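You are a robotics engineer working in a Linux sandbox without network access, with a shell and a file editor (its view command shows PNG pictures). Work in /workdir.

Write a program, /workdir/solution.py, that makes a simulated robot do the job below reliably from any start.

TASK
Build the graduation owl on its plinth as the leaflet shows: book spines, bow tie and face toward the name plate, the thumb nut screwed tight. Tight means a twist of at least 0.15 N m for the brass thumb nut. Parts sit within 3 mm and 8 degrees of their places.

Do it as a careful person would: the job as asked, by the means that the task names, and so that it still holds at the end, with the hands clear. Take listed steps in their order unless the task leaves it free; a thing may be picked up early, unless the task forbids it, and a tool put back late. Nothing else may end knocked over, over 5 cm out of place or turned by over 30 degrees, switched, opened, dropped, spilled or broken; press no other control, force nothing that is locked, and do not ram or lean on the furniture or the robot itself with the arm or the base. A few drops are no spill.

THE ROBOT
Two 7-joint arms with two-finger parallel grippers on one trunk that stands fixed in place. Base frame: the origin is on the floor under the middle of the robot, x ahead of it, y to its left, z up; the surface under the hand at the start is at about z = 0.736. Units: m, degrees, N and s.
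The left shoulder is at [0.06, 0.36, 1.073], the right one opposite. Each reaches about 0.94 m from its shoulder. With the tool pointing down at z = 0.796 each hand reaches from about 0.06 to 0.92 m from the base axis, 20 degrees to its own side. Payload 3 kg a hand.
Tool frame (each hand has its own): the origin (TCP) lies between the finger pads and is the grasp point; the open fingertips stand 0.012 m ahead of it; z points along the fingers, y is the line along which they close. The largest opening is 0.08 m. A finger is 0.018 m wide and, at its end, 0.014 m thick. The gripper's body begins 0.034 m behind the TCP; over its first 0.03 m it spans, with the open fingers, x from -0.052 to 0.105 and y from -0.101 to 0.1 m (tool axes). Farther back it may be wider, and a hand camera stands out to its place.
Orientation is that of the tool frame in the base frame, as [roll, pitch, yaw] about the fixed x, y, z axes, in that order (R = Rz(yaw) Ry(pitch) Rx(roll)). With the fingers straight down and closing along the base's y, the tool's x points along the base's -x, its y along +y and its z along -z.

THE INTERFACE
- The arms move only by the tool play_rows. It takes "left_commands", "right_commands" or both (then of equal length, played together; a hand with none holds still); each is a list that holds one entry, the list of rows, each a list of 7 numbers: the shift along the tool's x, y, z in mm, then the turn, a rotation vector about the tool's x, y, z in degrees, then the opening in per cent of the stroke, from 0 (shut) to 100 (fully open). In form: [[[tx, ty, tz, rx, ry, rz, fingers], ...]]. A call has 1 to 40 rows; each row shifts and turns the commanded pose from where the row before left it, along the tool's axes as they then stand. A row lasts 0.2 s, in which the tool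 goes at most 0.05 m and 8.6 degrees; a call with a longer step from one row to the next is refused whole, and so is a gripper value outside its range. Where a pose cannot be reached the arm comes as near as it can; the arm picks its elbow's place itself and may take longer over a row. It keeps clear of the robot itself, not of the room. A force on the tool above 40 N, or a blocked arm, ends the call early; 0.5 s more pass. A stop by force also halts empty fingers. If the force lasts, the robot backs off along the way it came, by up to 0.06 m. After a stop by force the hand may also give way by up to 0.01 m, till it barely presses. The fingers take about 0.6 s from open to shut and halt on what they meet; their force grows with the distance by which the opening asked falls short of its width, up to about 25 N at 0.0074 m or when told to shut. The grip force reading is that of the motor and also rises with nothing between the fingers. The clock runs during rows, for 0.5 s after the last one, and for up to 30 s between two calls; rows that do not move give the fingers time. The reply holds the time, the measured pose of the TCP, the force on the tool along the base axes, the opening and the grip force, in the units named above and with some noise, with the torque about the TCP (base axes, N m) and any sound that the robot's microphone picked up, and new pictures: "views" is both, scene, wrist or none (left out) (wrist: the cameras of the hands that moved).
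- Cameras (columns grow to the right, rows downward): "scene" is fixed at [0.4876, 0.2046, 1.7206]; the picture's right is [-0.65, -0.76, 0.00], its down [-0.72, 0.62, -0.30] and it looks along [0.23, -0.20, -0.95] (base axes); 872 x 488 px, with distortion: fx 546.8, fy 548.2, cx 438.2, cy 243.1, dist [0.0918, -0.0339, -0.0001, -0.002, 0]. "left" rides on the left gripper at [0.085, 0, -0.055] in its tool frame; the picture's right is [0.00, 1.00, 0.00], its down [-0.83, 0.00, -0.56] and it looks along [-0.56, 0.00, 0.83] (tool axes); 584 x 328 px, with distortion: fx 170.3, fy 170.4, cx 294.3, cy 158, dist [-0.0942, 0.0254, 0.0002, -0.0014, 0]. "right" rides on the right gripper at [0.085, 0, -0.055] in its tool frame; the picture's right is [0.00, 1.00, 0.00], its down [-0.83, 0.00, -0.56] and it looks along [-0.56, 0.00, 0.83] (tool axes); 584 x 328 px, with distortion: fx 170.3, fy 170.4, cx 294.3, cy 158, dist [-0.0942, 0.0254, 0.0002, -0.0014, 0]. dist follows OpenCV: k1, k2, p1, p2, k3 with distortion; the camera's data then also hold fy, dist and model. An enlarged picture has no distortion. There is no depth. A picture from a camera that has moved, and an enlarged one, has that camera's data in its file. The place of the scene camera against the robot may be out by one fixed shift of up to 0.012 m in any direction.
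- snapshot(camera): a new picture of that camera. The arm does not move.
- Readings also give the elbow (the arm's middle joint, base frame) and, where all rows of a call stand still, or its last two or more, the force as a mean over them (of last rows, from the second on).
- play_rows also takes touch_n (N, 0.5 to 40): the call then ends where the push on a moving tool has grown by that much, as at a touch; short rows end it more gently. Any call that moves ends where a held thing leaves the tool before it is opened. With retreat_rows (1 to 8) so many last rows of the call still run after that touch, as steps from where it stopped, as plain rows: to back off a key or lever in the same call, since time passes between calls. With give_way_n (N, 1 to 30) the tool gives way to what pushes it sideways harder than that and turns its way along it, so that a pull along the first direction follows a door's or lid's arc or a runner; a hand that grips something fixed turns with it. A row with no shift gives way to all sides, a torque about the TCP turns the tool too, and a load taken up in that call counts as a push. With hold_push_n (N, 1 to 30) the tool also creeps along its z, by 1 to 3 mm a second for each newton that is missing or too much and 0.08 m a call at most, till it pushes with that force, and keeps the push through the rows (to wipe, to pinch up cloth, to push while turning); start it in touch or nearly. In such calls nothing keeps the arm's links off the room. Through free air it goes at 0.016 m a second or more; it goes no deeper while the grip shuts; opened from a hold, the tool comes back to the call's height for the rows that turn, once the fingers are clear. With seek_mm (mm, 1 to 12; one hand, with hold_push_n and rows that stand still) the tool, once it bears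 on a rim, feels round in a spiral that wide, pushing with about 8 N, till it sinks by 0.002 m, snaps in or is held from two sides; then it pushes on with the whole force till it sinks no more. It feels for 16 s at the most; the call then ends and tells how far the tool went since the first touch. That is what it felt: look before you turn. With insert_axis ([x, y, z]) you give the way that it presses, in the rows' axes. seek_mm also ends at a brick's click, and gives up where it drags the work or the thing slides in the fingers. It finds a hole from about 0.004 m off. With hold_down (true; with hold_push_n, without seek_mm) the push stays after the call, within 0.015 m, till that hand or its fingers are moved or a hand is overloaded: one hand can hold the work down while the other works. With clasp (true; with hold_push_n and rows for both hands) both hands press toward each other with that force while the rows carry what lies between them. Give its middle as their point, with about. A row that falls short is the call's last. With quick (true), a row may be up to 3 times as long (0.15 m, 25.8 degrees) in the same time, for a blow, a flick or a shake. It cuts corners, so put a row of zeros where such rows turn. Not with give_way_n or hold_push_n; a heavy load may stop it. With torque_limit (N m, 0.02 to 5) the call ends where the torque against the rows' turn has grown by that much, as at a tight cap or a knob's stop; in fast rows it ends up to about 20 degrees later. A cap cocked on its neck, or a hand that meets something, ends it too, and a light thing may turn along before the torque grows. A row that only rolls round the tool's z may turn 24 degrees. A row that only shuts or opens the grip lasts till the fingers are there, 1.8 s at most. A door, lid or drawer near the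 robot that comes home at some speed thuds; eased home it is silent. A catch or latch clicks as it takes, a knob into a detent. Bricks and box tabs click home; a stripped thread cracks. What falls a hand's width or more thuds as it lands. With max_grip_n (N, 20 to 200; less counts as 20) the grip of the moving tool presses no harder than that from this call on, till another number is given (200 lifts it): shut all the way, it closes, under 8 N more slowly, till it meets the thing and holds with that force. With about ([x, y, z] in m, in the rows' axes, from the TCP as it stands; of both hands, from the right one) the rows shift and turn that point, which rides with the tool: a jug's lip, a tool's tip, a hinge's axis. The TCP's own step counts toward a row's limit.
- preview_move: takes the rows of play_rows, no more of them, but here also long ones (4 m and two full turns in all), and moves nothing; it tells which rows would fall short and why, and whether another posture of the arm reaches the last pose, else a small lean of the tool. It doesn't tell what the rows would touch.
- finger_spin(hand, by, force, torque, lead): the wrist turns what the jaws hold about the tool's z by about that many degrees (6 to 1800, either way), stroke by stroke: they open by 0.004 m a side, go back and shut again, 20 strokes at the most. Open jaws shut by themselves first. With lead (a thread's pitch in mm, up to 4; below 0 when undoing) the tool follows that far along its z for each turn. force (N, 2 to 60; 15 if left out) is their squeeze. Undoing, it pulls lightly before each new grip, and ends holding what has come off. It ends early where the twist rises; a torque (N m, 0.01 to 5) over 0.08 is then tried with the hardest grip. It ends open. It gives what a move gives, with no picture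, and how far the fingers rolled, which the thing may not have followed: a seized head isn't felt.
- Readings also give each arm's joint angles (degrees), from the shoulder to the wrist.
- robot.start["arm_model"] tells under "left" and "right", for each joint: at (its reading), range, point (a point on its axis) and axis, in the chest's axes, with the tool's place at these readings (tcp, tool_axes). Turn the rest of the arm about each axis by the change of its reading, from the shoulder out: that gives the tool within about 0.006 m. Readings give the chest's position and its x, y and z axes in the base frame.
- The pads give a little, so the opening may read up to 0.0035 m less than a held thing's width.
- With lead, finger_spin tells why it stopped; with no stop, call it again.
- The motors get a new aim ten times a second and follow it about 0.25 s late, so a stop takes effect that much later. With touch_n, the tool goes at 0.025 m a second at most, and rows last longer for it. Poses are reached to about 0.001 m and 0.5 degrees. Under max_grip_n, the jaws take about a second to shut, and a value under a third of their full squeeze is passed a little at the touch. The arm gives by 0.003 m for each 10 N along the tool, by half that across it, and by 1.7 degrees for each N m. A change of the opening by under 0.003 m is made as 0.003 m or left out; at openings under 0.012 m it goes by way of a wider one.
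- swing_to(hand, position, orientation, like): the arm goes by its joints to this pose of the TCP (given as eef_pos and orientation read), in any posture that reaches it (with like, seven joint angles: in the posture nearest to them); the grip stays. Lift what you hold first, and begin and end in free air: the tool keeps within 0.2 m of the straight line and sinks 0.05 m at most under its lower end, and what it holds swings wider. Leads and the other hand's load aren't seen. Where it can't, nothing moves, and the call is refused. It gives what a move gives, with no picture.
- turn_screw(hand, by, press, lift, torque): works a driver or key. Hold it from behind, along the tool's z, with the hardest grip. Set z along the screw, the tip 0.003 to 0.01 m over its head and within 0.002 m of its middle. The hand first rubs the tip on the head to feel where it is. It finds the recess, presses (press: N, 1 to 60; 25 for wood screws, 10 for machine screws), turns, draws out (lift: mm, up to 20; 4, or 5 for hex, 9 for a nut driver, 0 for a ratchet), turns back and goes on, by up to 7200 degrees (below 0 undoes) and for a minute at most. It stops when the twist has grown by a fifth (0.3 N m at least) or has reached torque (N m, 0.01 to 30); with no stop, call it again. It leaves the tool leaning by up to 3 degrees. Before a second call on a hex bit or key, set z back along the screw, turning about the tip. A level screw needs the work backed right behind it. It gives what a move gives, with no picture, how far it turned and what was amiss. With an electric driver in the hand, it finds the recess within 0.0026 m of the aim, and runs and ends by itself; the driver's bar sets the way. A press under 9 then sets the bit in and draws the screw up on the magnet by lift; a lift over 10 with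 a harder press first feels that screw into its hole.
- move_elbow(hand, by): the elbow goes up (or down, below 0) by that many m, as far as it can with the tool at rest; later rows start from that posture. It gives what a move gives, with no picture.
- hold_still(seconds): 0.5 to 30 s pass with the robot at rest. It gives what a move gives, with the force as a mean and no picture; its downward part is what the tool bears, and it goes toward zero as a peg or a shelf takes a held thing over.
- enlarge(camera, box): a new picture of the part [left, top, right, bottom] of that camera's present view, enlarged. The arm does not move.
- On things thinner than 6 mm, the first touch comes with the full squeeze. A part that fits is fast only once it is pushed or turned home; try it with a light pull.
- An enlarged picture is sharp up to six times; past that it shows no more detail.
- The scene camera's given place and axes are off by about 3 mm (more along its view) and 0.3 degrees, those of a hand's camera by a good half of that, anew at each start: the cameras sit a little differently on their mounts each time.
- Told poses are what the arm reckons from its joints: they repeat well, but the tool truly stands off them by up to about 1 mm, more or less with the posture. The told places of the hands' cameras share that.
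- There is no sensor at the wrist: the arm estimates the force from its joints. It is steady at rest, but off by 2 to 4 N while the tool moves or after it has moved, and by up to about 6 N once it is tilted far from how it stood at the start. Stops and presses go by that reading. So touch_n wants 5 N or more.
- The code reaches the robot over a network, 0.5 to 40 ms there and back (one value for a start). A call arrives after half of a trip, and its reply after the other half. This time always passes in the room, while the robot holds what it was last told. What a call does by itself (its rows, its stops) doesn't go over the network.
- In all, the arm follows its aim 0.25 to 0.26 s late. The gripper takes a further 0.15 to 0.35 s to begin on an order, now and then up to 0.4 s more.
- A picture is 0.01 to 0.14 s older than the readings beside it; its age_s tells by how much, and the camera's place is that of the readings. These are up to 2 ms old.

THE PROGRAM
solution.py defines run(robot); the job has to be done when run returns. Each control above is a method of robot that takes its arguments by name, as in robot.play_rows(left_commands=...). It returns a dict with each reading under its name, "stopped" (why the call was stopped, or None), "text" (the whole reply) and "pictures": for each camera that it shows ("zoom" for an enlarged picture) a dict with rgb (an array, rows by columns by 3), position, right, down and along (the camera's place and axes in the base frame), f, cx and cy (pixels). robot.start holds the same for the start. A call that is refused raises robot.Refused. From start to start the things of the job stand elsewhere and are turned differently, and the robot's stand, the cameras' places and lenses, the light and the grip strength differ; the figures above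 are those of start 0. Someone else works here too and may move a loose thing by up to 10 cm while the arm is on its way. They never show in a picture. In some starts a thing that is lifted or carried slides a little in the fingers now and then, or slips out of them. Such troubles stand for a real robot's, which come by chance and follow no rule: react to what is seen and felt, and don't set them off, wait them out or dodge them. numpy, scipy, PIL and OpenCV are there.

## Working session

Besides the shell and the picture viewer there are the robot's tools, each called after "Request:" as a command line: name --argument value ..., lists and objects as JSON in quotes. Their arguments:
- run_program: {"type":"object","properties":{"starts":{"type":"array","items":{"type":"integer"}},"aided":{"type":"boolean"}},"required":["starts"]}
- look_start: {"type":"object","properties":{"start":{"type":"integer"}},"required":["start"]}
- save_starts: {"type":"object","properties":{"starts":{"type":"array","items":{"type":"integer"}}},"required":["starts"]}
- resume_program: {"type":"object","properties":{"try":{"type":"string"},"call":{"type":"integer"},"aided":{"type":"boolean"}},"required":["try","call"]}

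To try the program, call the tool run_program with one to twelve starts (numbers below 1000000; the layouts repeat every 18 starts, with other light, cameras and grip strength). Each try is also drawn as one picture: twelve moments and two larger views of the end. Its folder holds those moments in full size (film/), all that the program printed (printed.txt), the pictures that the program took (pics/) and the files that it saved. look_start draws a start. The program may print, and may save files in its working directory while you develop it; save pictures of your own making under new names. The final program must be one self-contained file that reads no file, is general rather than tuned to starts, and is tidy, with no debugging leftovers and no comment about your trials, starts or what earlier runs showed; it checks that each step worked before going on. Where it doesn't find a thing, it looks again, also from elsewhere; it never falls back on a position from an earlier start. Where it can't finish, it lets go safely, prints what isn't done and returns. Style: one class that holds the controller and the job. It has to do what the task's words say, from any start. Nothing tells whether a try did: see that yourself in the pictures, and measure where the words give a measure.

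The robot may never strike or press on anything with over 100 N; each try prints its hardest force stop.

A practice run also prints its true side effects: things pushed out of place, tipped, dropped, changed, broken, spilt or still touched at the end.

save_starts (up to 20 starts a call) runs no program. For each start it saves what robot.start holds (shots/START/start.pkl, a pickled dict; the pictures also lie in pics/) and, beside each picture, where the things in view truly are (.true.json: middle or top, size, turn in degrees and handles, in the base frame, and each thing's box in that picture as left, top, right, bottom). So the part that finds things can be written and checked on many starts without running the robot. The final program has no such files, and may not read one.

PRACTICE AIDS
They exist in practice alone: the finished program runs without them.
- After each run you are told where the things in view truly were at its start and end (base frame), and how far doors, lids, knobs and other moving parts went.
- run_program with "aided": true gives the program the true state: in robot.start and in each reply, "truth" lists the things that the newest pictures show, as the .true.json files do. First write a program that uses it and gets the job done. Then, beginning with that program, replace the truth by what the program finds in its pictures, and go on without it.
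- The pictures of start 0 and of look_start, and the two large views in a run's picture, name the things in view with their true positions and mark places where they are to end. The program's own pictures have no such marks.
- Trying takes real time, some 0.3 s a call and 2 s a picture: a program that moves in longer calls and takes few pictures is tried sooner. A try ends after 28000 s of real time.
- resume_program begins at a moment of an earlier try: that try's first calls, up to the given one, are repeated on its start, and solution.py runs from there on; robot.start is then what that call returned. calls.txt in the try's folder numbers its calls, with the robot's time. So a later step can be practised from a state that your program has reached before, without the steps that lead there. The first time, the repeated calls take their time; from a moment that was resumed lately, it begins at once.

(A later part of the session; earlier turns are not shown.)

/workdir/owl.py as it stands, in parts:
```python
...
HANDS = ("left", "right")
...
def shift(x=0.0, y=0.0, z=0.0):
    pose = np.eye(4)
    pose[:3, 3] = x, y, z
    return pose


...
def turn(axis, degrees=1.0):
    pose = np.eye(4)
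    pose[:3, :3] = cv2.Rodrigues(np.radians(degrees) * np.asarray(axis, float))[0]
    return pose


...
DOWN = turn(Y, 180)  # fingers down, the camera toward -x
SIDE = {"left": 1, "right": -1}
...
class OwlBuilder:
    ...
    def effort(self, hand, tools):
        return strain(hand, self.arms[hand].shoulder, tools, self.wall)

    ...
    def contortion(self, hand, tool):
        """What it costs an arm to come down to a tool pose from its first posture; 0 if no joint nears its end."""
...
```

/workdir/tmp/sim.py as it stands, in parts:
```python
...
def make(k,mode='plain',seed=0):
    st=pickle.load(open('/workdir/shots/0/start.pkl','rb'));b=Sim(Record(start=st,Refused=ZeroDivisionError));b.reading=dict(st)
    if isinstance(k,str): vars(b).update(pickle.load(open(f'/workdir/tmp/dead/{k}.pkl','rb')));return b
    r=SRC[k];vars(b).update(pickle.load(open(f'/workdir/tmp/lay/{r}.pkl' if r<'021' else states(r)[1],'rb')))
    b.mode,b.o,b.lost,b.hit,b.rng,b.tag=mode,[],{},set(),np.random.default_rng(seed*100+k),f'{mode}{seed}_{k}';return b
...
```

```bash
cd /workdir; cat dev.py; cat tmp/case.py; cat tmp/devsol.py; cat tmp/lg.sh tmp/k.sh
```

```text
"""Development wrapper: logs, compares with truth, saves overlays."""
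import sys,os,time,pickle,traceback
sys.path[:0]=['/workdir','/workdir/tmp']
import owl
from owl import *
from data import NAMES,draw,dif
np.set_printoptions(precision=1,suppress=True,linewidth=200)
class Spy:
    def __init__(s,robot,log): s.r=robot;s.start=robot.start;s.Refused=robot.Refused;s.truth={};s.log=log;s.n=0;s.t=0;s.note(robot.start)
    def note(s,r):
        T={}
        for t in r.get('truth') or []:
            if t['name'] in NAMES: T.setdefault(NAMES[t['name']],[]).append(t)
        s.truth.update(T); s.t=r.get('t',s.t)
    def __getattr__(s,name):
        def f(**k):
            r=getattr(s.r,name)(**k);s.n+=1;s.note(r)
            extra=[l[:230] for l in r['text'].split('\n') if l and not l.startswith(('left_','right_','chest','t:','stops so far')) and 'joints allow' not in l]
            if name not in('snapshot','enlarge') and (extra or r['stopped']): s.log('!!',name,extra or r['stopped'],r.get(k.get('hand','')+'_joint angles',''))
            return r
        return f
def fmt(p):
    if not isinstance(p,np.ndarray) or p.shape!=(4,4):
        if isinstance(p,Record) and hasattr(p,'width'):
            g=p.pose;return f"grip(z{g[:3,2]} x{g[:3,0]} at{g[:3,3]*1000})"
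        if isinstance(p,Record) and hasattr(p,'cost'): return ' '.join(f'{k}={fmt(v)}' for k,v in vars(p).items())
        if isinstance(p,(float,np.floating)): return f'{p:.2f}'
        if isinstance(p,(list,Record)): return '..'
        return str(p)
    return f"({p[0,3]*1e3:.1f},{p[1,3]*1e3:.1f},{p[2,3]*1e3:.1f} y{np.degrees(np.arctan2(p[1,0],p[0,0])):.1f} t{np.degrees(np.arccos(np.clip(p[2,2],-1,1))):.1f})"
class Dev(OwlBuilder):
    depth=0
    def __init__(s,robot):
        s.f=open('log.txt','w');s.t0=time.time();s.k=0;s.cases=[];s.store={};os.makedirs('ov',exist_ok=True)
        super().__init__(Spy(robot,s.log))
    def log(s,*a): print(f'{s.robot.n:4d} {s.robot.t:4.0f}'+' '*s.depth,*a,file=s.f,flush=True)
    def err(s,name):
        T=s.robot.truth.get(name.replace('second ',''))
        if not T or name not in s.known or name=='leaflet': return ''
        p=s.known[name];m=placed(p,SHAPES[name].middle[None])[0];t=min(T,key=lambda t:norm(t['centre']-m));sym=SYMMETRY.get(name,360)
        e=(m-t['centre'])*1000
        return f"err[{e[0]:.1f} {e[1]:.1f} {e[2]:.1f} y{(np.degrees(np.arctan2(p[1,0],p[0,0]))-t['yaw']+sym/2)%sym-sym/2:.0f} T{t['tilt']}]"
    def case(s,kind,name,views,guess):
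        if not views or name not in s.known: return ''
        s.k+=1
        for v in views:
            if not hasattr(v,'key'): v.key=len(s.store);s.store[v.key]=(0,dict(vars(v),rgb=cv2.imencode('.jpg',np.uint8(np.clip(v.rgb*160,0,255)))[1],maps={},screens=[([q.corners for q in f.solids],p) for f,p in v.screens]))
        s.cases.append(dict(k=s.k,kind=kind,name=name,views=[v.key for v in views],guess=guess,known=dict(s.known),built=dict(s.built),truth=dict(s.robot.truth),held=s.held and dict(vars(s.held)),tools={h:s.tool(h) for h in HANDS},z=s.table.z))
        ims=[draw(v,[(SHAPES[name],s.known[name])],s.things(name)) for v in views[-4:]]
        from mont import mont
        mont(ims,f'ov/{s.k:03d}.jpg',min(2,len(ims)))
        q=grade(SHAPES[name],s.known[name],views,s.things(name),[.05]*6,.001)[0]
        for v in views: v.maps={}
        return f'#{s.k} q{q:.2f}'
    def measure(s,name,views,*a,**k):
        g=s.known[name]
        try: return super().measure(name,views,*a,**k)
        finally: s.log('measure',name,s.case('measure',name,views,g),fmt(s.known[name]),'moved',dif(s.known[name],g),s.err(name))
    def close_up(s,hand,name,*a):
        v=super().close_up(hand,name,*a);s.recent=getattr(s,'recent',[])[-3:]+[v];return v
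    def check_grasp(s,*a,**k):
        h=s.held;b=h.pose;g=h.prior;r='FAIL'
        try: r=super().check_grasp(*a,**k);return r
        finally: s.log('grasp',r,s.case('grasp',h.name,s.recent[-1:],g),'moved',dif(h.pose,b),fmt(s.known[h.name]),s.err(h.name),f'op{s.opening(h.hand):.1f}')
    def examine(s,name,*a):
        g=s.known[name];s.recent=[];q=super().examine(name,*a);s.log('examine',name,s.case('examine',name,s.recent,g),fmt(s.known.get(name)),s.err(name));return q
    def identify(s,views):
        t=time.time();r=super().identify(views);s.log('identify',f'{time.time()-t:.0f}s z{s.table.z:.4f} wall{s.wall:.2f}','doubt',r,'missing',[n for n in SHAPES if n not in s.known],s.case('survey','plinth',views,None))
        s.log('  ',' '.join(n[:4]+s.err(n)[3:] for n in s.known));return r
    def rel(s):
        T=s.robot.truth
        if 'plinth' not in T: return ''
        return ' '.join(f"{n[:3]}{(T[n][0]['yaw']-T['plinth'][0]['yaw']+m/2)%m-m/2:.0f}" for n,m in(('collar',360),('head',360),('mortarboard',90),('tassel',360),('nut',360)))+f" h{(T['nut'][0]['centre'][2]-T['plinth'][0]['centre'][2])*1e3:.0f} "+s.err('plinth')
    def calibrate(s,hand):
        super().calibrate(hand);s.log('calibrate',hand,s.arms[hand].offset*1000)
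    def follow(s,hand,path,*a,**k):
        r=super().follow(hand,path,*a,**k)
        if not r: s.log('follow FAILED',hand,fmt(s.tool(hand)),'aim',fmt(path[-1]) if len(path) else '',s.reading[hand+'_joint angles'],s.reading[hand+'_ft_force'])
        return r
    def save(s):
        pickle.dump(dict(cases=s.cases,views={k:v[1] for k,v in s.store.items()}),open('cases.pkl','wb'))
        s.log('END real',round(time.time()-s.t0),'built',len(s.built))
def traced(name,before=False):
    def f(s,*a,**k):
        t=time.time()
        if before: s.log(name.upper(),*map(fmt,a))
        s.depth+=1
        try: r=getattr(OwlBuilder,name)(s,*a,**k)
        except Exception as e:
            if not hasattr(e,'seen'): e.seen=1;s.log('RAISED',repr(e),[f'{x.name}:{x.lineno}' for x in traceback.extract_tb(e.__traceback__) if 'owl.py' in x.filename])
            raise
        finally: s.depth-=1
        if not before: s.log(name,*map(fmt,a[name=='lower':][:1]),'->',fmt(r),f'{time.time()-t:.0f}s',*([s.rel(),fmt(s.tool(a[0]))] if name=='follow_owl' else []))
        return r
    if hasattr(OwlBuilder,name): setattr(Dev,name,f)
for n in('plan','lower','follow_owl','nip_up'): traced(n)
owl.OwlBuilder.quiet=0
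for n in('add','survey','put_down','mount','recover','tighten','set_aside','bring_in_reach','unwind','inspect','slide_out'): traced(n,True)
KEEP=('owl','handled','sites','tight','arms','chest','known','built','held','table','wall','clutter','seats')
def persist(s,step,*names):
    pickle.dump({k:getattr(s,k) for k in KEEP},open(f'state{s.robot.n}.pkl','wb'));return OwlBuilder.persist(s,step,*names)
Dev.persist=persist
def run(robot,job='build',state=None):
    if state: robot.start.setdefault('arm_model',{})
    d=Dev(robot)
    if state: vars(d).update(pickle.load(open(state,'rb')))
    try: getattr(d,job)() if isinstance(job,str) else job(d)
    finally: d.save()
from data import *
import glob
def load(run):
    d=glob.glob(f'/workdir/runs/{run}*')[0]
    D=pickle.load(open(d+'/cases.pkl','rb'));D['by']={c['k']:c for c in D['cases']}
    import json
    D['raw']={}
    for f in sorted(glob.glob(d+'/pics/*zoom.json')):
        j=json.load(open(f));D['raw'].setdefault(round(j['f']),[]).append(dict(j,file=f[:-4]+'png'))
    D['whole']=[dict(json.load(open(f)),file=f[:-4]+'png') for h in HANDS for f in sorted(glob.glob(d+f'/pics/*{h}.json'))]
    return D
def pic(j): return dict(j,rgb=cv2.imread(j['file'])[...,::-1].copy())
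def num(j): return int(j['file'].split('/')[-1].split('_')[0])
def pano(D,v):
    Zs={num(j):j for L in D['raw'].values() for j in L};sharp=v['f']==360
    L=[j for j in D['whole'] if norm(v['position']-j['position'])<.006 and norm(v['axes'][2]-j['along'])<.0002 and (not sharp or all(num(j)-k in Zs for k in range(1,7)))]
    if L: j=L[0];return panorama(pic(j),[pic(Zs[num(j)-k]) for k in range(1,7) if sharp])
def raw(D,v):
    L=[j for k in(-1,0,1) for j in D['raw'].get(round(v['f'])+k,[]) if norm(v['centre']-(j['cx'],j['cy']))<.3 and norm(v['position']-j['position'])<.006 and norm(v['axes'][2]-j['along'])<.0003]
    return min(L,key=lambda j:norm(v['axes'][2]-j['along'])+norm(v['axes'][0]-j['right'])) if L else None
def views(D,c):
    out=[]
    for i in c['views']:
        v=dict(D['views'][i]);v['rgb']=cv2.imdecode(v['rgb'],1).astype(np.float32)/160;v['maps']={}
        v['screens']=[(shape(*[solid('any',q*1000,0) for q in f]),p) for f,p in v['screens']]
        j=raw(D,v)
        if j: v['rgb']=make_view(dict(j,rgb=unclipped(cv2.imread(j['file'])[...,::-1])),tint=v['tint']).rgb;v['file']=j['file']
        if v['size'][0] in(1404,663) and (p:=pano(D,v)): v['rgb']=make_view(p,tint=v['tint']).rgb
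        v['palette']=GLARE if v['palette'][0,1]>10 else PALETTE
        out.append(Record(**v))
    return out
def others(c,*but): return [(SHAPES[n],p) for n,p in c['known'].items() if n!=c['name'] and n not in but]
def builder(c,left=.33):
    st=pickle.load(open('/workdir/shots/0/start.pkl','rb'))
    b=OwlBuilder(Record(start=st,Refused=KeyError));b.reading=dict(st);b.known=dict(c['known']);b.built=dict(c['built']);b.held=c['held'] and Record(**c['held'])
    for h in HANDS:
        a=b.arms[h];a.picture=st['pictures'][h];cam=np.eye(4);cam[:3]=np.transpose([a.picture[k] for k in ("right","down","along","position")]);a.mount=inv(b.tool(h))@cam
        b.reading[h+'_eef_pos']=c['tools'][h][:3,3];b.reading[h+'_orientation']=Rotation.from_matrix(c['tools'][h][:3,:3]).as_euler('xyz',degrees=True);a.aim=b.tool(h)
    if b.held: b.reading[b.held.hand+'_opening']=b.held.width/1000;b.arms[b.held.hand].jaws=0
    b.table=Record(z=c['z'],left=left,bare=(GRID[...,0]>.52)&(GRID[...,0]<.95)&(abs(GRID[...,1])<.33))
    b.sites=[p[:2,3] for n,p in b.known.items() if n!='leaflet'];b.wall=max(.55,max(p[1] for p in b.sites)+.25);b.handled=set(b.built)
    b.owl=joined([(SHAPES['plinth'],np.eye(4))]+[(SHAPES[n],p) for n,p in b.built.items()])
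    return b
def states(run): return sorted(glob.glob(f'/workdir/runs/{run}/state*.pkl'),key=lambda f:int(f.split('state')[-1][:-4]))
def restored(run,k,cls=OwlBuilder):
    st=pickle.load(open('/workdir/shots/0/start.pkl','rb'));b=cls(Record(start=st,Refused=KeyError));b.reading=dict(st)
    vars(b).update(pickle.load(open(states(run)[k],'rb')))
    if not b.sites: b.sites=[p[:2,3] for n,p in b.known.items() if n!='leaflet']
    return b
import sys; sys.path.insert(0,'/workdir')
from dev import run
cat /workdir/runs/$1*/log.txt | sed 's/goal=([^)]*)//; s/  */ /g; s/\[ /[/g; s/ \]/]/g; s/; the commanded pose[^]]*//; s/(the readings[^)]*)//' | cut -c1-${2:-220}
# lines around each trouble
sh /workdir/tmp/lg.sh $1 400 | sed 's/grip=grip//; s/hand=//; s/out of reach, approached as far as the arm can: //; s/RuntimeError//' | grep -v "move_elbow\| leaf \|RECOVER\|SURVEY" | grep -B${2:-3} "RAISED" | cut -c1-${3:-200}
```

```bash
cd /workdir/tmp; export OMP_NUM_THREADS=1; cat > t16.py <<'E'
from sim import *
b=make(0);rng=np.random.default_rng(0);R=[]
for i in range(6000):
    hand=HANDS[i%2]
    tool=shift(rng.uniform(.5,.93),SIDE[hand]*rng.uniform(-.2,.45),rng.uniform(.745,.95))@turn(Z,rng.uniform(0,360))@DOWN@turn(Y,rng.choice([0,0,20,-20,35,-32,50,-50,70]))
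    e=b.effort(hand,tool)
    if e<8: R.append((e,b.contortion(hand,tool),tool[2,2]))
R=np.array(R)
for lo,hi in((0,.001),(.001,.05),(.05,.2),(.2,.5),(.5,1),(1,2),(2,4),(4,8)):
  for nm,k in(('steep',R[:,2]<-.9),('lean',R[:,2]>=-.9)):
    m=(R[:,0]>=lo)&(R[:,0]<hi)&k;print(lo,hi,nm,m.sum(),(R[m,1]>0).sum(),(R[m,1]>3).sum(),(R[m,1]>10).sum())
E
time python t16.py
```

```text
0 0.001 steep 547 0 0 0
0 0.001 lean 138 0 0 0
0.001 0.05 steep 202 0 0 0
0.001 0.05 lean 125 0 0 0
0.05 0.2 steep 154 0 0 0
0.05 0.2 lean 147 0 0 0
0.2 0.5 steep 155 0 0 0
0.2 0.5 lean 147 0 0 0
0.5 1 steep 129 2 1 0
0.5 1 lean 210 4 0 0
1 2 steep 123 2 2 1
1 2 lean 302 16 14 4
2 4 steep 86 8 3 0
2 4 lean 344 57 43 27
4 8 steep 83 13 8 0
4 8 lean 172 38 29 18
real	1m13.373s
user	1m9.109s
sys	0m0.118s
```

```bash
cd /workdir; cat src/b_view.py src/c_see.py src/d_find.py
```

```text
# ---------------------------------------------------------------- pictures

def lens(picture, rays):
    """Pixels of a camera's whole, distorted picture for rays in the camera's axes."""
    x, y = rays[..., 0] / rays[..., 2], rays[..., 1] / rays[..., 2]
    k1, k2, p1, p2, k3 = picture.get("dist", np.zeros(5))
    r2 = x * x + y * y
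    radial = 1 + r2 * (k1 + r2 * (k2 + r2 * k3))
    x, y = (x * radial + 2 * p1 * x * y + p2 * (r2 + 2 * x * x),
            y * radial + 2 * p2 * x * y + p1 * (r2 + 2 * y * y))
    return np.stack([picture["f"] * x + picture["cx"], picture.get("fy", picture["f"]) * y + picture["cy"]], -1)


def sample(image, pixels):
    """Values of an image at an array of pixel positions; zero outside of it."""
    grid = pixels.reshape(-1, pixels.shape[-2], 2).astype(np.float32)
    return cv2.remap(image, grid, None, cv2.INTER_LINEAR).reshape(pixels.shape[:-1] + image.shape[2:])


def unclipped(rgb):
    """Gives back some of their red to warm colours that are overexposed."""
    red, green, blue = np.moveaxis(np.float32(rgb), -1, 0)
    clipped = (red > max(215, 0.93 * np.percentile(red, 99.9))) & (green > 1.07 * blue)
    return np.dstack([np.maximum(red, clipped * (green + 0.85 * (green - blue))), green, blue])


def panorama(whole, tiles=()):
    """A camera's whole picture without distortion, sharpened by enlarged tiles of it."""
    f = 360 if tiles else 170
    size, centre = (int(3.9 * f), int(1.75 * f)), np.array([1.95, 0.98]) * f
    v, u = np.mgrid[:size[1], :size[0]].astype(np.float32)
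    rays = np.stack([u - centre[0], v - centre[1], np.full_like(u, f)], -1).astype(np.float32)
    plain = unclipped(sample(whole["rgb"], lens(whole, rays)))
    total, weight = plain * 1e-3, np.full(u.shape, 1e-3, np.float32)
    for tile in tiles:
        scale = f / tile["f"]
        warp = np.c_[np.eye(2) * scale, centre - scale * np.array([tile["cx"], tile["cy"]])]
        rgb = cv2.warpAffine(unclipped(tile["rgb"]), warp, size, borderMode=cv2.BORDER_REPLICATE)
        share = cv2.warpAffine(np.outer(*map(np.bartlett, tile["rgb"].shape[:2])).astype(np.float32), warp, size)
        fair = (share[::4, ::4] > 0) & (rgb[::4, ::4].max(-1) < 245)
        if fair.any():
            gain = np.median((plain[::4, ::4][fair] + 1) / (rgb[::4, ::4][fair] + np.float32(1)), axis=0)
            total += rgb * (share[..., None] * gain)
            weight += share
    return dict(whole, rgb=total / weight[..., None], f=f, cx=centre[0], cy=centre[1])


def make_view(picture, offset=0.0, screens=(), tint=None, palette=PALETTE):
    """A picture without distortion, scaled so that the grey of the table is 1. offset corrects the
    camera's place, screens are (shape, pose) pairs in front of it, tint is its usual colour cast."""
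    rgb = np.asarray(picture["rgb"], np.float32)
    some = cv2.blur(rgb, (3, 3))[::4, ::4].reshape(-1, 3) + 1
    chroma = np.log(some[:, ::2] / some[:, 1:2])
    usable = (some.min(1) > 45) & (some.max(1) < 250)
    windows = (0.25, 0.15, 0.1, 0.06, 0.06) if tint is None else (0.08, 0.06)
    tint, grey = np.array([-0.03, 0.03]) if tint is None else tint, 190
    for window in windows:
        plain = usable & (norm(chroma - tint, axis=1) < window)
        if plain.mean() > 0.03:
            tint, grey = np.median(chroma[plain], axis=0), np.median(some[plain, 1])
    white = np.float32(grey * np.exp([tint[0], 0, tint[1]]))
    return Record(rgb=rgb / white, tint=tint, position=np.add(picture["position"], offset), f=picture["f"],
                  axes=np.array([picture[k] for k in ("right", "down", "along")]),
                  centre=np.array([picture["cx"], picture["cy"]]), size=np.array(rgb.shape[1::-1]),
                  screens=list(screens), palette=palette, maps={})


def project(view, points):
    local = (points - view.position) @ view.axes.T
    return local[..., :2] / np.maximum(local[..., 2:], 1e-3) * view.f + view.centre


def rays_at(view, pixels):
    return np.c_[(pixels - view.centre) / view.f, np.ones(len(pixels))] @ view.axes


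def within(view, pixels, margin=1):
    return ((pixels > margin) & (pixels < view.size - 1 - margin)).all(-1)


def likeness(rgb, limits):
    """How well colours agree with a paint's limits, from 0 to 1."""
    hue, saturation, value = np.moveaxis(cv2.cvtColor(rgb, cv2.COLOR_RGB2HSV), -1, 0)
    middle, spread, pale, rich, dark, bright = np.moveaxis(limits, -1, 0)
    slack = np.minimum.reduce([1.2 - abs((hue - middle + 180) % 360 - 180) / spread,
                               (saturation - pale) / (0.01 + 0.25 * pale) + (pale == 0),
                               (rich - saturation) / (0.03 + 0.12 * rich) + (rich == 1),
                               (value - dark) / (0.03 + 0.2 * dark), (bright - value) / (0.2 * bright)])
    return np.clip(0.5 + slack, 0, 1)


def painted(view, paint, pixels):
    """The likeness of a paint at some pixels of a view."""
    if paint not in view.maps:
        glint = 0.5 * (view.rgb[..., 1] > 1.25) if paint == PAINT["brass"] else 0
        view.maps[paint] = np.uint8(255 * np.maximum(likeness(view.rgb, view.palette[paint]), glint))
    return sample(view.maps[paint], pixels) / np.float32(255)


def unscreened(view, pixels):
    """1 for pixels at which a view shows the room, 0 where it shows nothing or the robot's own hand."""
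    if "open" not in view.maps:
        mask = (view.rgb.max(-1) > 0).astype(np.uint8)
        for form, pose in view.screens:
            for piece in form.solids:
                outline = np.clip(project(view, placed(pose, piece.corners)), -1e4, 1e4)
                cv2.fillConvexPoly(mask, cv2.convexHull(outline.astype(np.int32)), 0)
        view.maps["open"] = cv2.erode(mask, np.ones((5, 5)))
    return np.float32(sample(view.maps["open"], pixels))


# ---------------------------------------------------------------- finding and measuring

def colour_score(form, pose, view, moves=np.zeros((1, 3)), others=(), cells=26):
    """Compares a shape's paints with a view, at each of some small moves. Gives the area that
    agrees less the area that does not, for each move, and the area in sight."""
    middle = placed(pose, form.middle[None])
    depth = (middle[0] - view.position) @ view.axes[2]
    if depth < 0.03:
        return np.zeros(len(moves)), 0.0
    outline = np.clip(project(view, placed(pose, form.corners)), -0.2 * view.size, 1.2 * view.size)
    cell = max(np.sqrt(np.prod(np.ptp(outline, axis=0))) / cells, 0.7)
    low, high = outline.min(0) - 2.5 * cell, outline.max(0) + 3 * cell
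    pixels = np.stack(np.meshgrid(*[np.arange(a, b, cell) for a, b in zip(low, high)]), -1)
    rays = rays_at(view, pixels.reshape(-1, 2))
    reach, paint, _ = cast([(form, pose)], view.position, rays)
    clear = cast(others, view.position, rays)[0] >= reach
    paint, clear = paint.reshape(pixels.shape[:2]), clear.reshape(pixels.shape[:2])
    around = ndimage.binary_dilation(paint >= 0, iterations=3) & ~ndimage.binary_dilation(paint >= 0)
    slides = (project(view, middle + moves) - project(view, middle))[:, None]
    main, score, area = form.solids[0].paint, np.zeros(len(moves)), 0.0
    for colour in np.unique(paint):
        chosen = clear & (around if colour < 0 else paint == colour)
        if colour == PAINT["any"] or not chosen.any():
            continue
        spots = pixels[chosen] + slides
        seen = unscreened(view, spots)
        if colour < 0:
            score -= (seen * painted(view, main, spots)).sum(1) * (paint >= 0).sum() / around.sum()
            continue
        seen *= 0.3 if colour == PAINT["white"] else 1  # the table passes for white as well
        area += seen.sum(1).mean()
        if colour == PAINT["hole"]:
            score += 2 * (seen * (1 - 2 * painted(view, main, spots))).sum(1)
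        else:
            score += (seen * (2 * painted(view, colour, spots) - 1)).sum(1)
    size = (cell / view.f) ** 2 * depth ** 3 / norm(middle[0] - view.position)
    return score * size, area * size


def agreement(form, pose, views, others=(), cells=26):
    """colour_score summed over views."""
    pairs = [colour_score(form, pose, view, others=others, cells=cells) for view in views]
    return sum(score[0] for score, _ in pairs), sum(area for _, area in pairs) + 1e-9


def sweep(form, poses, views, span, others=()):
    """Slides each pose over the table to where the colours agree best; best first."""
    steps = np.linspace(-span, span, 11)
    moves = np.array([(x, y, 0) for x in steps for y in steps])
    found, areas = [], []
    for pose in poses:
        pairs = [colour_score(form, pose, view, moves, others, 18) for view in views]
        score = sum(s for s, _ in pairs)
        areas.append(sum(a for _, a in pairs))
        found.append((score.max(), shift(*moves[score.argmax()]) @ pose))
    return sorted(((s / (np.mean(areas) + 1e-9), p) for s, p in found), key=lambda pair: -pair[0])


def visible_edges(form, pose, view, others, most=350):
    """Points on those edges of a shape that a view should show, their normals in the picture
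    and the paints on their two sides."""
    points = placed(pose, form.rim[:, 0])
    along, first, second = (form.rim[:, k] @ pose[:3, :3].T for k in (1, 2, 3))
    rays = unit(points - view.position)
    a, b = dot(first, rays), dot(second, rays)
    shown = (a * b < 0) | ((dot(first, second) < 0.8) & (np.maximum(a, b) < -0.05))
    keep = np.flatnonzero(shown & within(view, project(view, points), 4))
    keep = keep[::len(keep) // most + 1]
    points, along = points[keep], along[keep]
    pixels = project(view, points)
    across = unit(project(view, points + along * MM) - pixels)[:, ::-1] * (1, -1)
    depth = (points - view.position) @ view.axes[2]
    aside = across * (view.f * MM / depth)[:, None]
    rays = rays_at(view, np.vstack([pixels - 0.25 * aside, pixels + 0.25 * aside, pixels]))
    reach, paint, normal = (np.split(v, 3) for v in cast([(form, pose)], view.position, rays))
    rays = rays_at(view, np.vstack([pixels - 1.2 * aside, pixels + 1.2 * aside]))
    front, behind = (np.split(v, 2) for v in cast([*others, *view.screens], view.position, rays)[:2])
    step = abs(np.minimum(reach[0], 9) - np.minimum(reach[1], 9)) > 2.5 * MM
    keep = ((reach[2] > depth - 0.4 * MM) & (np.minimum(*front) > depth - 4 * MM)
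            & ((paint[0] != paint[1]) | (dot(normal[0], normal[1]) < 0.9) | step))
    wooden = (np.array(paint[:2]) < 0) & (np.array(behind) == PAINT["wood"])  # much like a wing in colour
    return points[keep], across[keep], *np.where(wooden, behind, paint[:2])[:, keep]


def edge_marks(form, pose, view, others, reach):
    """Looks across each visible edge for steps in the picture. Gives, a row for each point:
    how the point moves with the pose, where the steps lie (both in pixels), how well each
    step suits the edge, the pixels to a metre and the error to expect in pixels."""
    points, across, before, after = visible_edges(form, pose, view, others)
    if len(points) < 6:
        return None
    local = (points - view.position) @ view.axes.T
    scale, pixels = view.f / local[:, 2], project(view, points)
    half = int(min(reach * np.median(scale), 60)) + 7
    line = pixels[:, None] + np.arange(-half, half + 1)[:, None] * across[:, None]
    sideways = across[:, None, ::-1] * (1, -1)
    rgb = sum(sample(view.rgb, line + k * sideways) for k in (-1.5, 0, 1.5)) / 3
    smooth = ndimage.gaussian_filter1d(rgb, 1.0, axis=1)
    slope = ndimage.gaussian_filter1d(rgb, 1.0, axis=1, order=1)
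    steep, contrast = norm(slope, axis=-1), norm(slope / (smooth + 0.15), axis=-1)
    known = [((p >= 0) & (p < PAINT["hole"]))[:, None] for p in (before, after)]
    first, second = (likeness(rgb, view.palette[paint, None]) for paint in (before, after))
    suits = ((0.25 + 0.75 * np.where(known[0], first, 1 - second)[:, :-6])
             * (0.25 + 0.75 * np.where(known[1], second, 1 - first)[:, 6:]))
    darkening = slope[:, 3:-3].sum(-1) < 0
    for paint, like, darker in ((before, first[:, :-6], ~darkening), (after, second[:, 6:], darkening)):
        suits = np.maximum(suits, (paint == PAINT["black"])[:, None] * like * darker)
    left, mid, right = steep[:, 2:-4], steep[:, 3:-3], steep[:, 4:-2]
    crisp = contrast[:, 3:-3] ** 2 / (contrast[:, 3:-3] ** 2 + 0.05 ** 2)
    worth = suits * crisp * (mid > left) * (mid >= right) * within(view, line[:, 3:-3], 3)
    where = np.arange(3 - half, half - 2) + np.clip((right - left) / (4 * mid - 2 * left - 2 * right + 1e-9), -1, 1)
    best = np.argsort(-worth, axis=1)[:, :4]
    push = scale[:, None] * np.c_[across, -dot(across, local[:, :2]) / local[:, 2]] @ view.axes
    lever = np.cross(points - placed(pose, form.middle[None]), push)
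    noise = np.sqrt(0.8 ** 2 + (0.002 * view.f) ** 2 + (0.2 * MM * scale) ** 2)
    return np.c_[push, lever], np.take_along_axis(where, best, 1), np.take_along_axis(worth, best, 1), scale, noise


def fit(form, pose, views, slack, others=(), reach=4 * MM, frame=np.eye(4)):
    """Moves a shape till its edges lie on those of the views. slack is how far it is expected to
    be off: along (mm) and about (degrees) the frame's axes. Gives the pose and the share of
    the edges that were found."""
    start, share, axes = pose, 0.0, np.kron(np.eye(2), frame[:3, :3])
    stiffness = axes / np.r_[np.multiply(slack[:3], MM), np.radians(slack[3:])] ** 2 @ axes.T
    for reach in (reach, max(reach / 2.5, 1.2 * MM), 0.8 * MM):
        marks = [m for m in (edge_marks(form, pose, view, others, reach) for view in views) if m]
        if not marks:
            return pose, 0.0
        rates, where, worth, scale, noise = (np.concatenate(column) for column in zip(*marks))
        middle = placed(pose, form.middle[None])[0]
        off = np.r_[middle - placed(start, form.middle[None])[0], np.radians(rotvec(pose @ inv(start)))]
        step = np.zeros(6)
        for width in np.geomspace(0.6 * reach, 0.1 * MM, 10):
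            blur = np.hypot(noise, width * scale)
            odds = worth * np.exp(-0.5 * ((where - (rates @ step)[:, None]) / blur[:, None]) ** 2)
            total = odds.sum(1) + 1e-9
            weight = total / (total + 0.3) / (blur * noise) * min(1, 40 * len(marks) / len(scale))
            step = np.linalg.solve(rates.T * weight @ rates + stiffness,
                                   rates.T @ (weight * dot(odds, where) / total) - stiffness @ off)
        pose = shift(*(middle + step[:3])) @ turn(np.degrees(step[3:])) @ shift(*-middle) @ pose
        share = odds.max(1).mean()
    return pose, share


def settle(name, pose, table):
    """The resting pose that a measured pose is close to, else that pose itself."""
    form = SHAPES[name]
    up = max((pose[:3, :3] @ rest[2, :3] for rest in RESTS[name]), key=lambda axis: axis[2])
    middle = placed(pose, form.middle[None])[0]
    flat = shift(*middle) @ turn(np.cross(up, Z), np.degrees(1)) @ shift(*-middle) @ pose
    over = placed(flat, form.corners)[:, 2].min() - table
    return shift(z=-over) @ flat if up[2] > 0.997 and abs(over) < 3 * MM else pose


def grade(form, pose, views, others, slack, reach=4 * MM, frame=np.eye(4)):
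    """Fits a pose and rates it by its edges and its colours: about 1 to 1.7 for the real thing."""
    pose, share = fit(form, pose, views, slack, others, reach, frame)
    score, area = agreement(form, pose, views, others)
    return 1.5 * share + 0.6 * score / area, pose


def locate(name, guesses, views, others, span, form=None):
    """The best fit of a thing among rough guesses that may be off by span, and its grade."""
    form, tried, starts = form or SHAPES[name], [], []
    slack = (8, 8, 3, 12, 12, 20) if "wing" in name else (8, 8, 1, 1, 1, 20)
    ranked = sweep(form, guesses, views, span, others)
    for score, pose in ranked:
        if len(tried) < 6 and score > max(ranked[0][0] - 0.3, -0.3) and not any(near(pose, p, 1, 20) for p in starts):
            starts.append(pose)
            tried.append(grade(form, pose, views, others, slack, max(5 * MM, form.radius / 16)))
    quality, pose = max(tried, key=lambda pair: pair[0], default=(-1, guesses[0]))
    if quality > 0.5 and name in LOOK_ALIKE:
        return grade(form, facing(name, form, pose, views, others)[0], views, others, slack)
    return quality, pose


def facing(name, form, pose, views, others):
    """Of the turns in which a thing looks much alike, the one that the views favour, and the
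    area in square millimetres by which they do."""
    poses = [pose @ turn(Z, angle) for angle in range(0, 360, LOOK_ALIKE[name])]
    scores = [agreement(form, p, views, others, 70)[0] for p in poses]
    return poses[int(np.argmax(scores))], np.diff(sorted(scores))[-1] / MM ** 2


def ground_map(views, paint, height, stride=1):
    """For each view and each cell of the table, the likeness of a paint at that height, and
    whether the view shows the cell."""
    points = np.dstack([GRID[::stride, ::stride], np.full(GRID[::stride, ::stride].shape[:2], height)])
    pixels = [project(view, points) for view in views]
    return (np.array([painted(view, paint, p) for view, p in zip(views, pixels)]),
            np.array([unscreened(view, p) for view, p in zip(views, pixels)]))


def consensus(views, paint, height, stride=1):
    like, seen = ground_map(views, paint, height, stride)
    return ((like * seen).sum(0) / np.maximum(seen.sum(0), min(2, len(views)))) ** 3


def table_height(views):
    """The height at which the views agree on the books, made exact by their edges."""
    books = [name for name in SHAPES if "book" in name]
    heights = np.arange(0.66, 0.84, 0.004)
    overlap = [sum(consensus(views, SHAPES[name].solids[0].paint, z, 2).sum() for name in books) for z in heights]
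    rough, found = map_table(views, heights[np.argmax(overlap)] - 14 * MM), []
    for name in books:
        quality, pose = search(name, SHAPES[name], views, rough, {}, RESTS[name][:1])
        if quality > 0.5:
            quality, pose = grade(SHAPES[name], pose, views, (), (8, 8, 15, 0.2, 0.2, 5), 6 * MM)
            found += [pose[2, 3]] * bool(quality > FOUND)
    return float(np.median(found)) if found else None


def map_table(views, height):
    """The table's height and maps of it: what some view shows in its grey, what is bare table,
    what is bulky or lies off the table, and what is covered but has table before and beside it."""
    like, seen = ground_map(views, PAINT["table"], height)
    clear = (like * seen).max(0)
    bulky = cv2.morphologyEx(np.uint8(clear < 0.5), cv2.MORPH_OPEN, np.ones((44, 44)))
    bulky = ndimage.binary_fill_holes(cv2.morphologyEx(bulky, cv2.MORPH_CLOSE, np.ones((44, 44))))
    patches = ndimage.label(widen(np.uint8(clear < 0.5), 12 * MM) == 0)[0]
    bare = widen(np.uint8(patches == 1 + np.bincount(patches.ravel(), minlength=2)[1:].argmax()), 12 * MM)
    covered = np.maximum.accumulate(bare, 0) & np.maximum.accumulate(bare[:, ::-1], 1)[:, ::-1] & ~bare
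    return Record(z=height, clear=clear, bare=bare > 0, bulky=widen(np.uint8(bulky), 8 * MM) > 0,
                  covered=covered > 0)


def search(name, form, views, table, known, rests):
    """Looks for a thing all over the table, away from the known things."""
    seed = form.solids[0]
    centre = seed.corners.mean(0)
    radius = norm((seed.corners - centre)[:, :2], axis=1).max() / CELL
    like = consensus(views, seed.paint, table.z + np.median([placed(r, centre[None])[0, 2] for r in rests]))
    like[table.bulky] = 0
    others = [(SHAPES[other], pose) for other, pose in known.items()]
    like[widen(relief(others, below=table.z + 20 * MM), 10 * MM) > 0] = 0
    y, x = np.ogrid[-40:41, -40:41]
    ring = (abs(np.hypot(x, y) - radius - 4) < 2).astype(np.float32)
    merit = (ndimage.gaussian_filter(like, 0.4 * radius) - cv2.filter2D(like, -1, ring / ring.sum())) \
        * cv2.filter2D(table.clear, -1, ring / ring.sum()) ** 2
    peaks = np.argwhere((merit == ndimage.maximum_filter(merit, 15)) & (merit > 0.02))
    best = (-1, None)
    for i, j in sorted(peaks, key=lambda peak: -merit[tuple(peak)])[:4]:
        closest = best_views(views, np.r_[GRID[i, j], table.z + 15 * MM])
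        quality, pose = locate(name, turned_about(name, GRID[i, j], table.z, rests), closest, others, 11 * MM, form)
        middle = placed(pose, form.middle[None])
        if quality > best[0] and all(norm(placed(p, f.middle[None]) - middle) > 15 * MM for f, p in others):
            best = quality, pose
        if best[0] > SURE:
            break
    return best


def best_views(views, point, count=3):
    """The nearest views that show a point."""
    showing = [view for view in views if unscreened(view, project(view, point + box(1, 1, 1) * 15 * MM)).mean() > 0.7]
    return sorted(showing, key=lambda view: norm(view.position - point))[:count] or views[:1]


def turned_about(name, place, table, rests):
    """Poses of a thing in all its turns, with its main piece over a place on the table."""
    centre = SHAPES[name].solids[0].corners.mean(0)
    poses = [turn(Z, yaw) @ rest for rest in rests
             for yaw in range(0, SYMMETRY.get(name, 360) if abs(rest[2, 2]) > 0.99 else 360, 15)]
    return [shift(*(place - placed(pose, centre[None])[0, :2]), table) @ pose for pose in poses]


def find_leaflet(views, table):
    """The leaflet, from the near edges of paper-coloured areas that the views agree on."""
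    paper = ndimage.uniform_filter(consensus(views, PAINT["paper"], table + 10 * MM) ** 0.3, (9, 130))
    rise = (paper - np.roll(paper, 9, axis=0)) * (GRID[..., 0] < 1.05)
    peaks = np.argwhere((rise == ndimage.maximum_filter(rise, 50)) & (rise > 0))
    found = [(-1, None)]
    for peak in sorted(map(tuple, peaks), key=lambda peak: -rise[peak])[:4]:
        guesses = [shift(*GRID[peak], table) @ turn(Z, yaw) for yaw in range(-110, -69, 4)]
        rough = sweep(SHAPES["leaflet"], guesses, views, 60 * MM)[0][1]
        found.append(locate("leaflet", [rough @ turn(Z, yaw) for yaw in (-4, -2, 0, 2, 4)], views, (), 20 * MM))
    return max(found, key=lambda pair: pair[0])


def widen(heights, margin):
    size = 2 * int(round(margin / CELL)) + 1
    return cv2.dilate(heights, cv2.getStructuringElement(cv2.MORPH_ELLIPSE, (size, size)))


def relief(things, below=np.inf):
    """The height of (shape, pose) pairs over each cell of the table's grid; 0 where there is none."""
    heights = np.zeros(GRID.shape[:2], np.float32)
    pieces = [placed(pose, piece.corners) for form, pose in things for piece in form.solids]
    for corners in sorted(pieces, key=lambda c: c[:, 2].max()):
        if corners[:, 2].min() < below:
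            cells = np.round((corners[:, 1::-1] - GRID[0, 0, ::-1]) / CELL * 16).astype(np.int32)
            cv2.fillConvexPoly(heights, cv2.convexHull(cells), float(corners[:, 2].max()), shift=4)
    return heights
```

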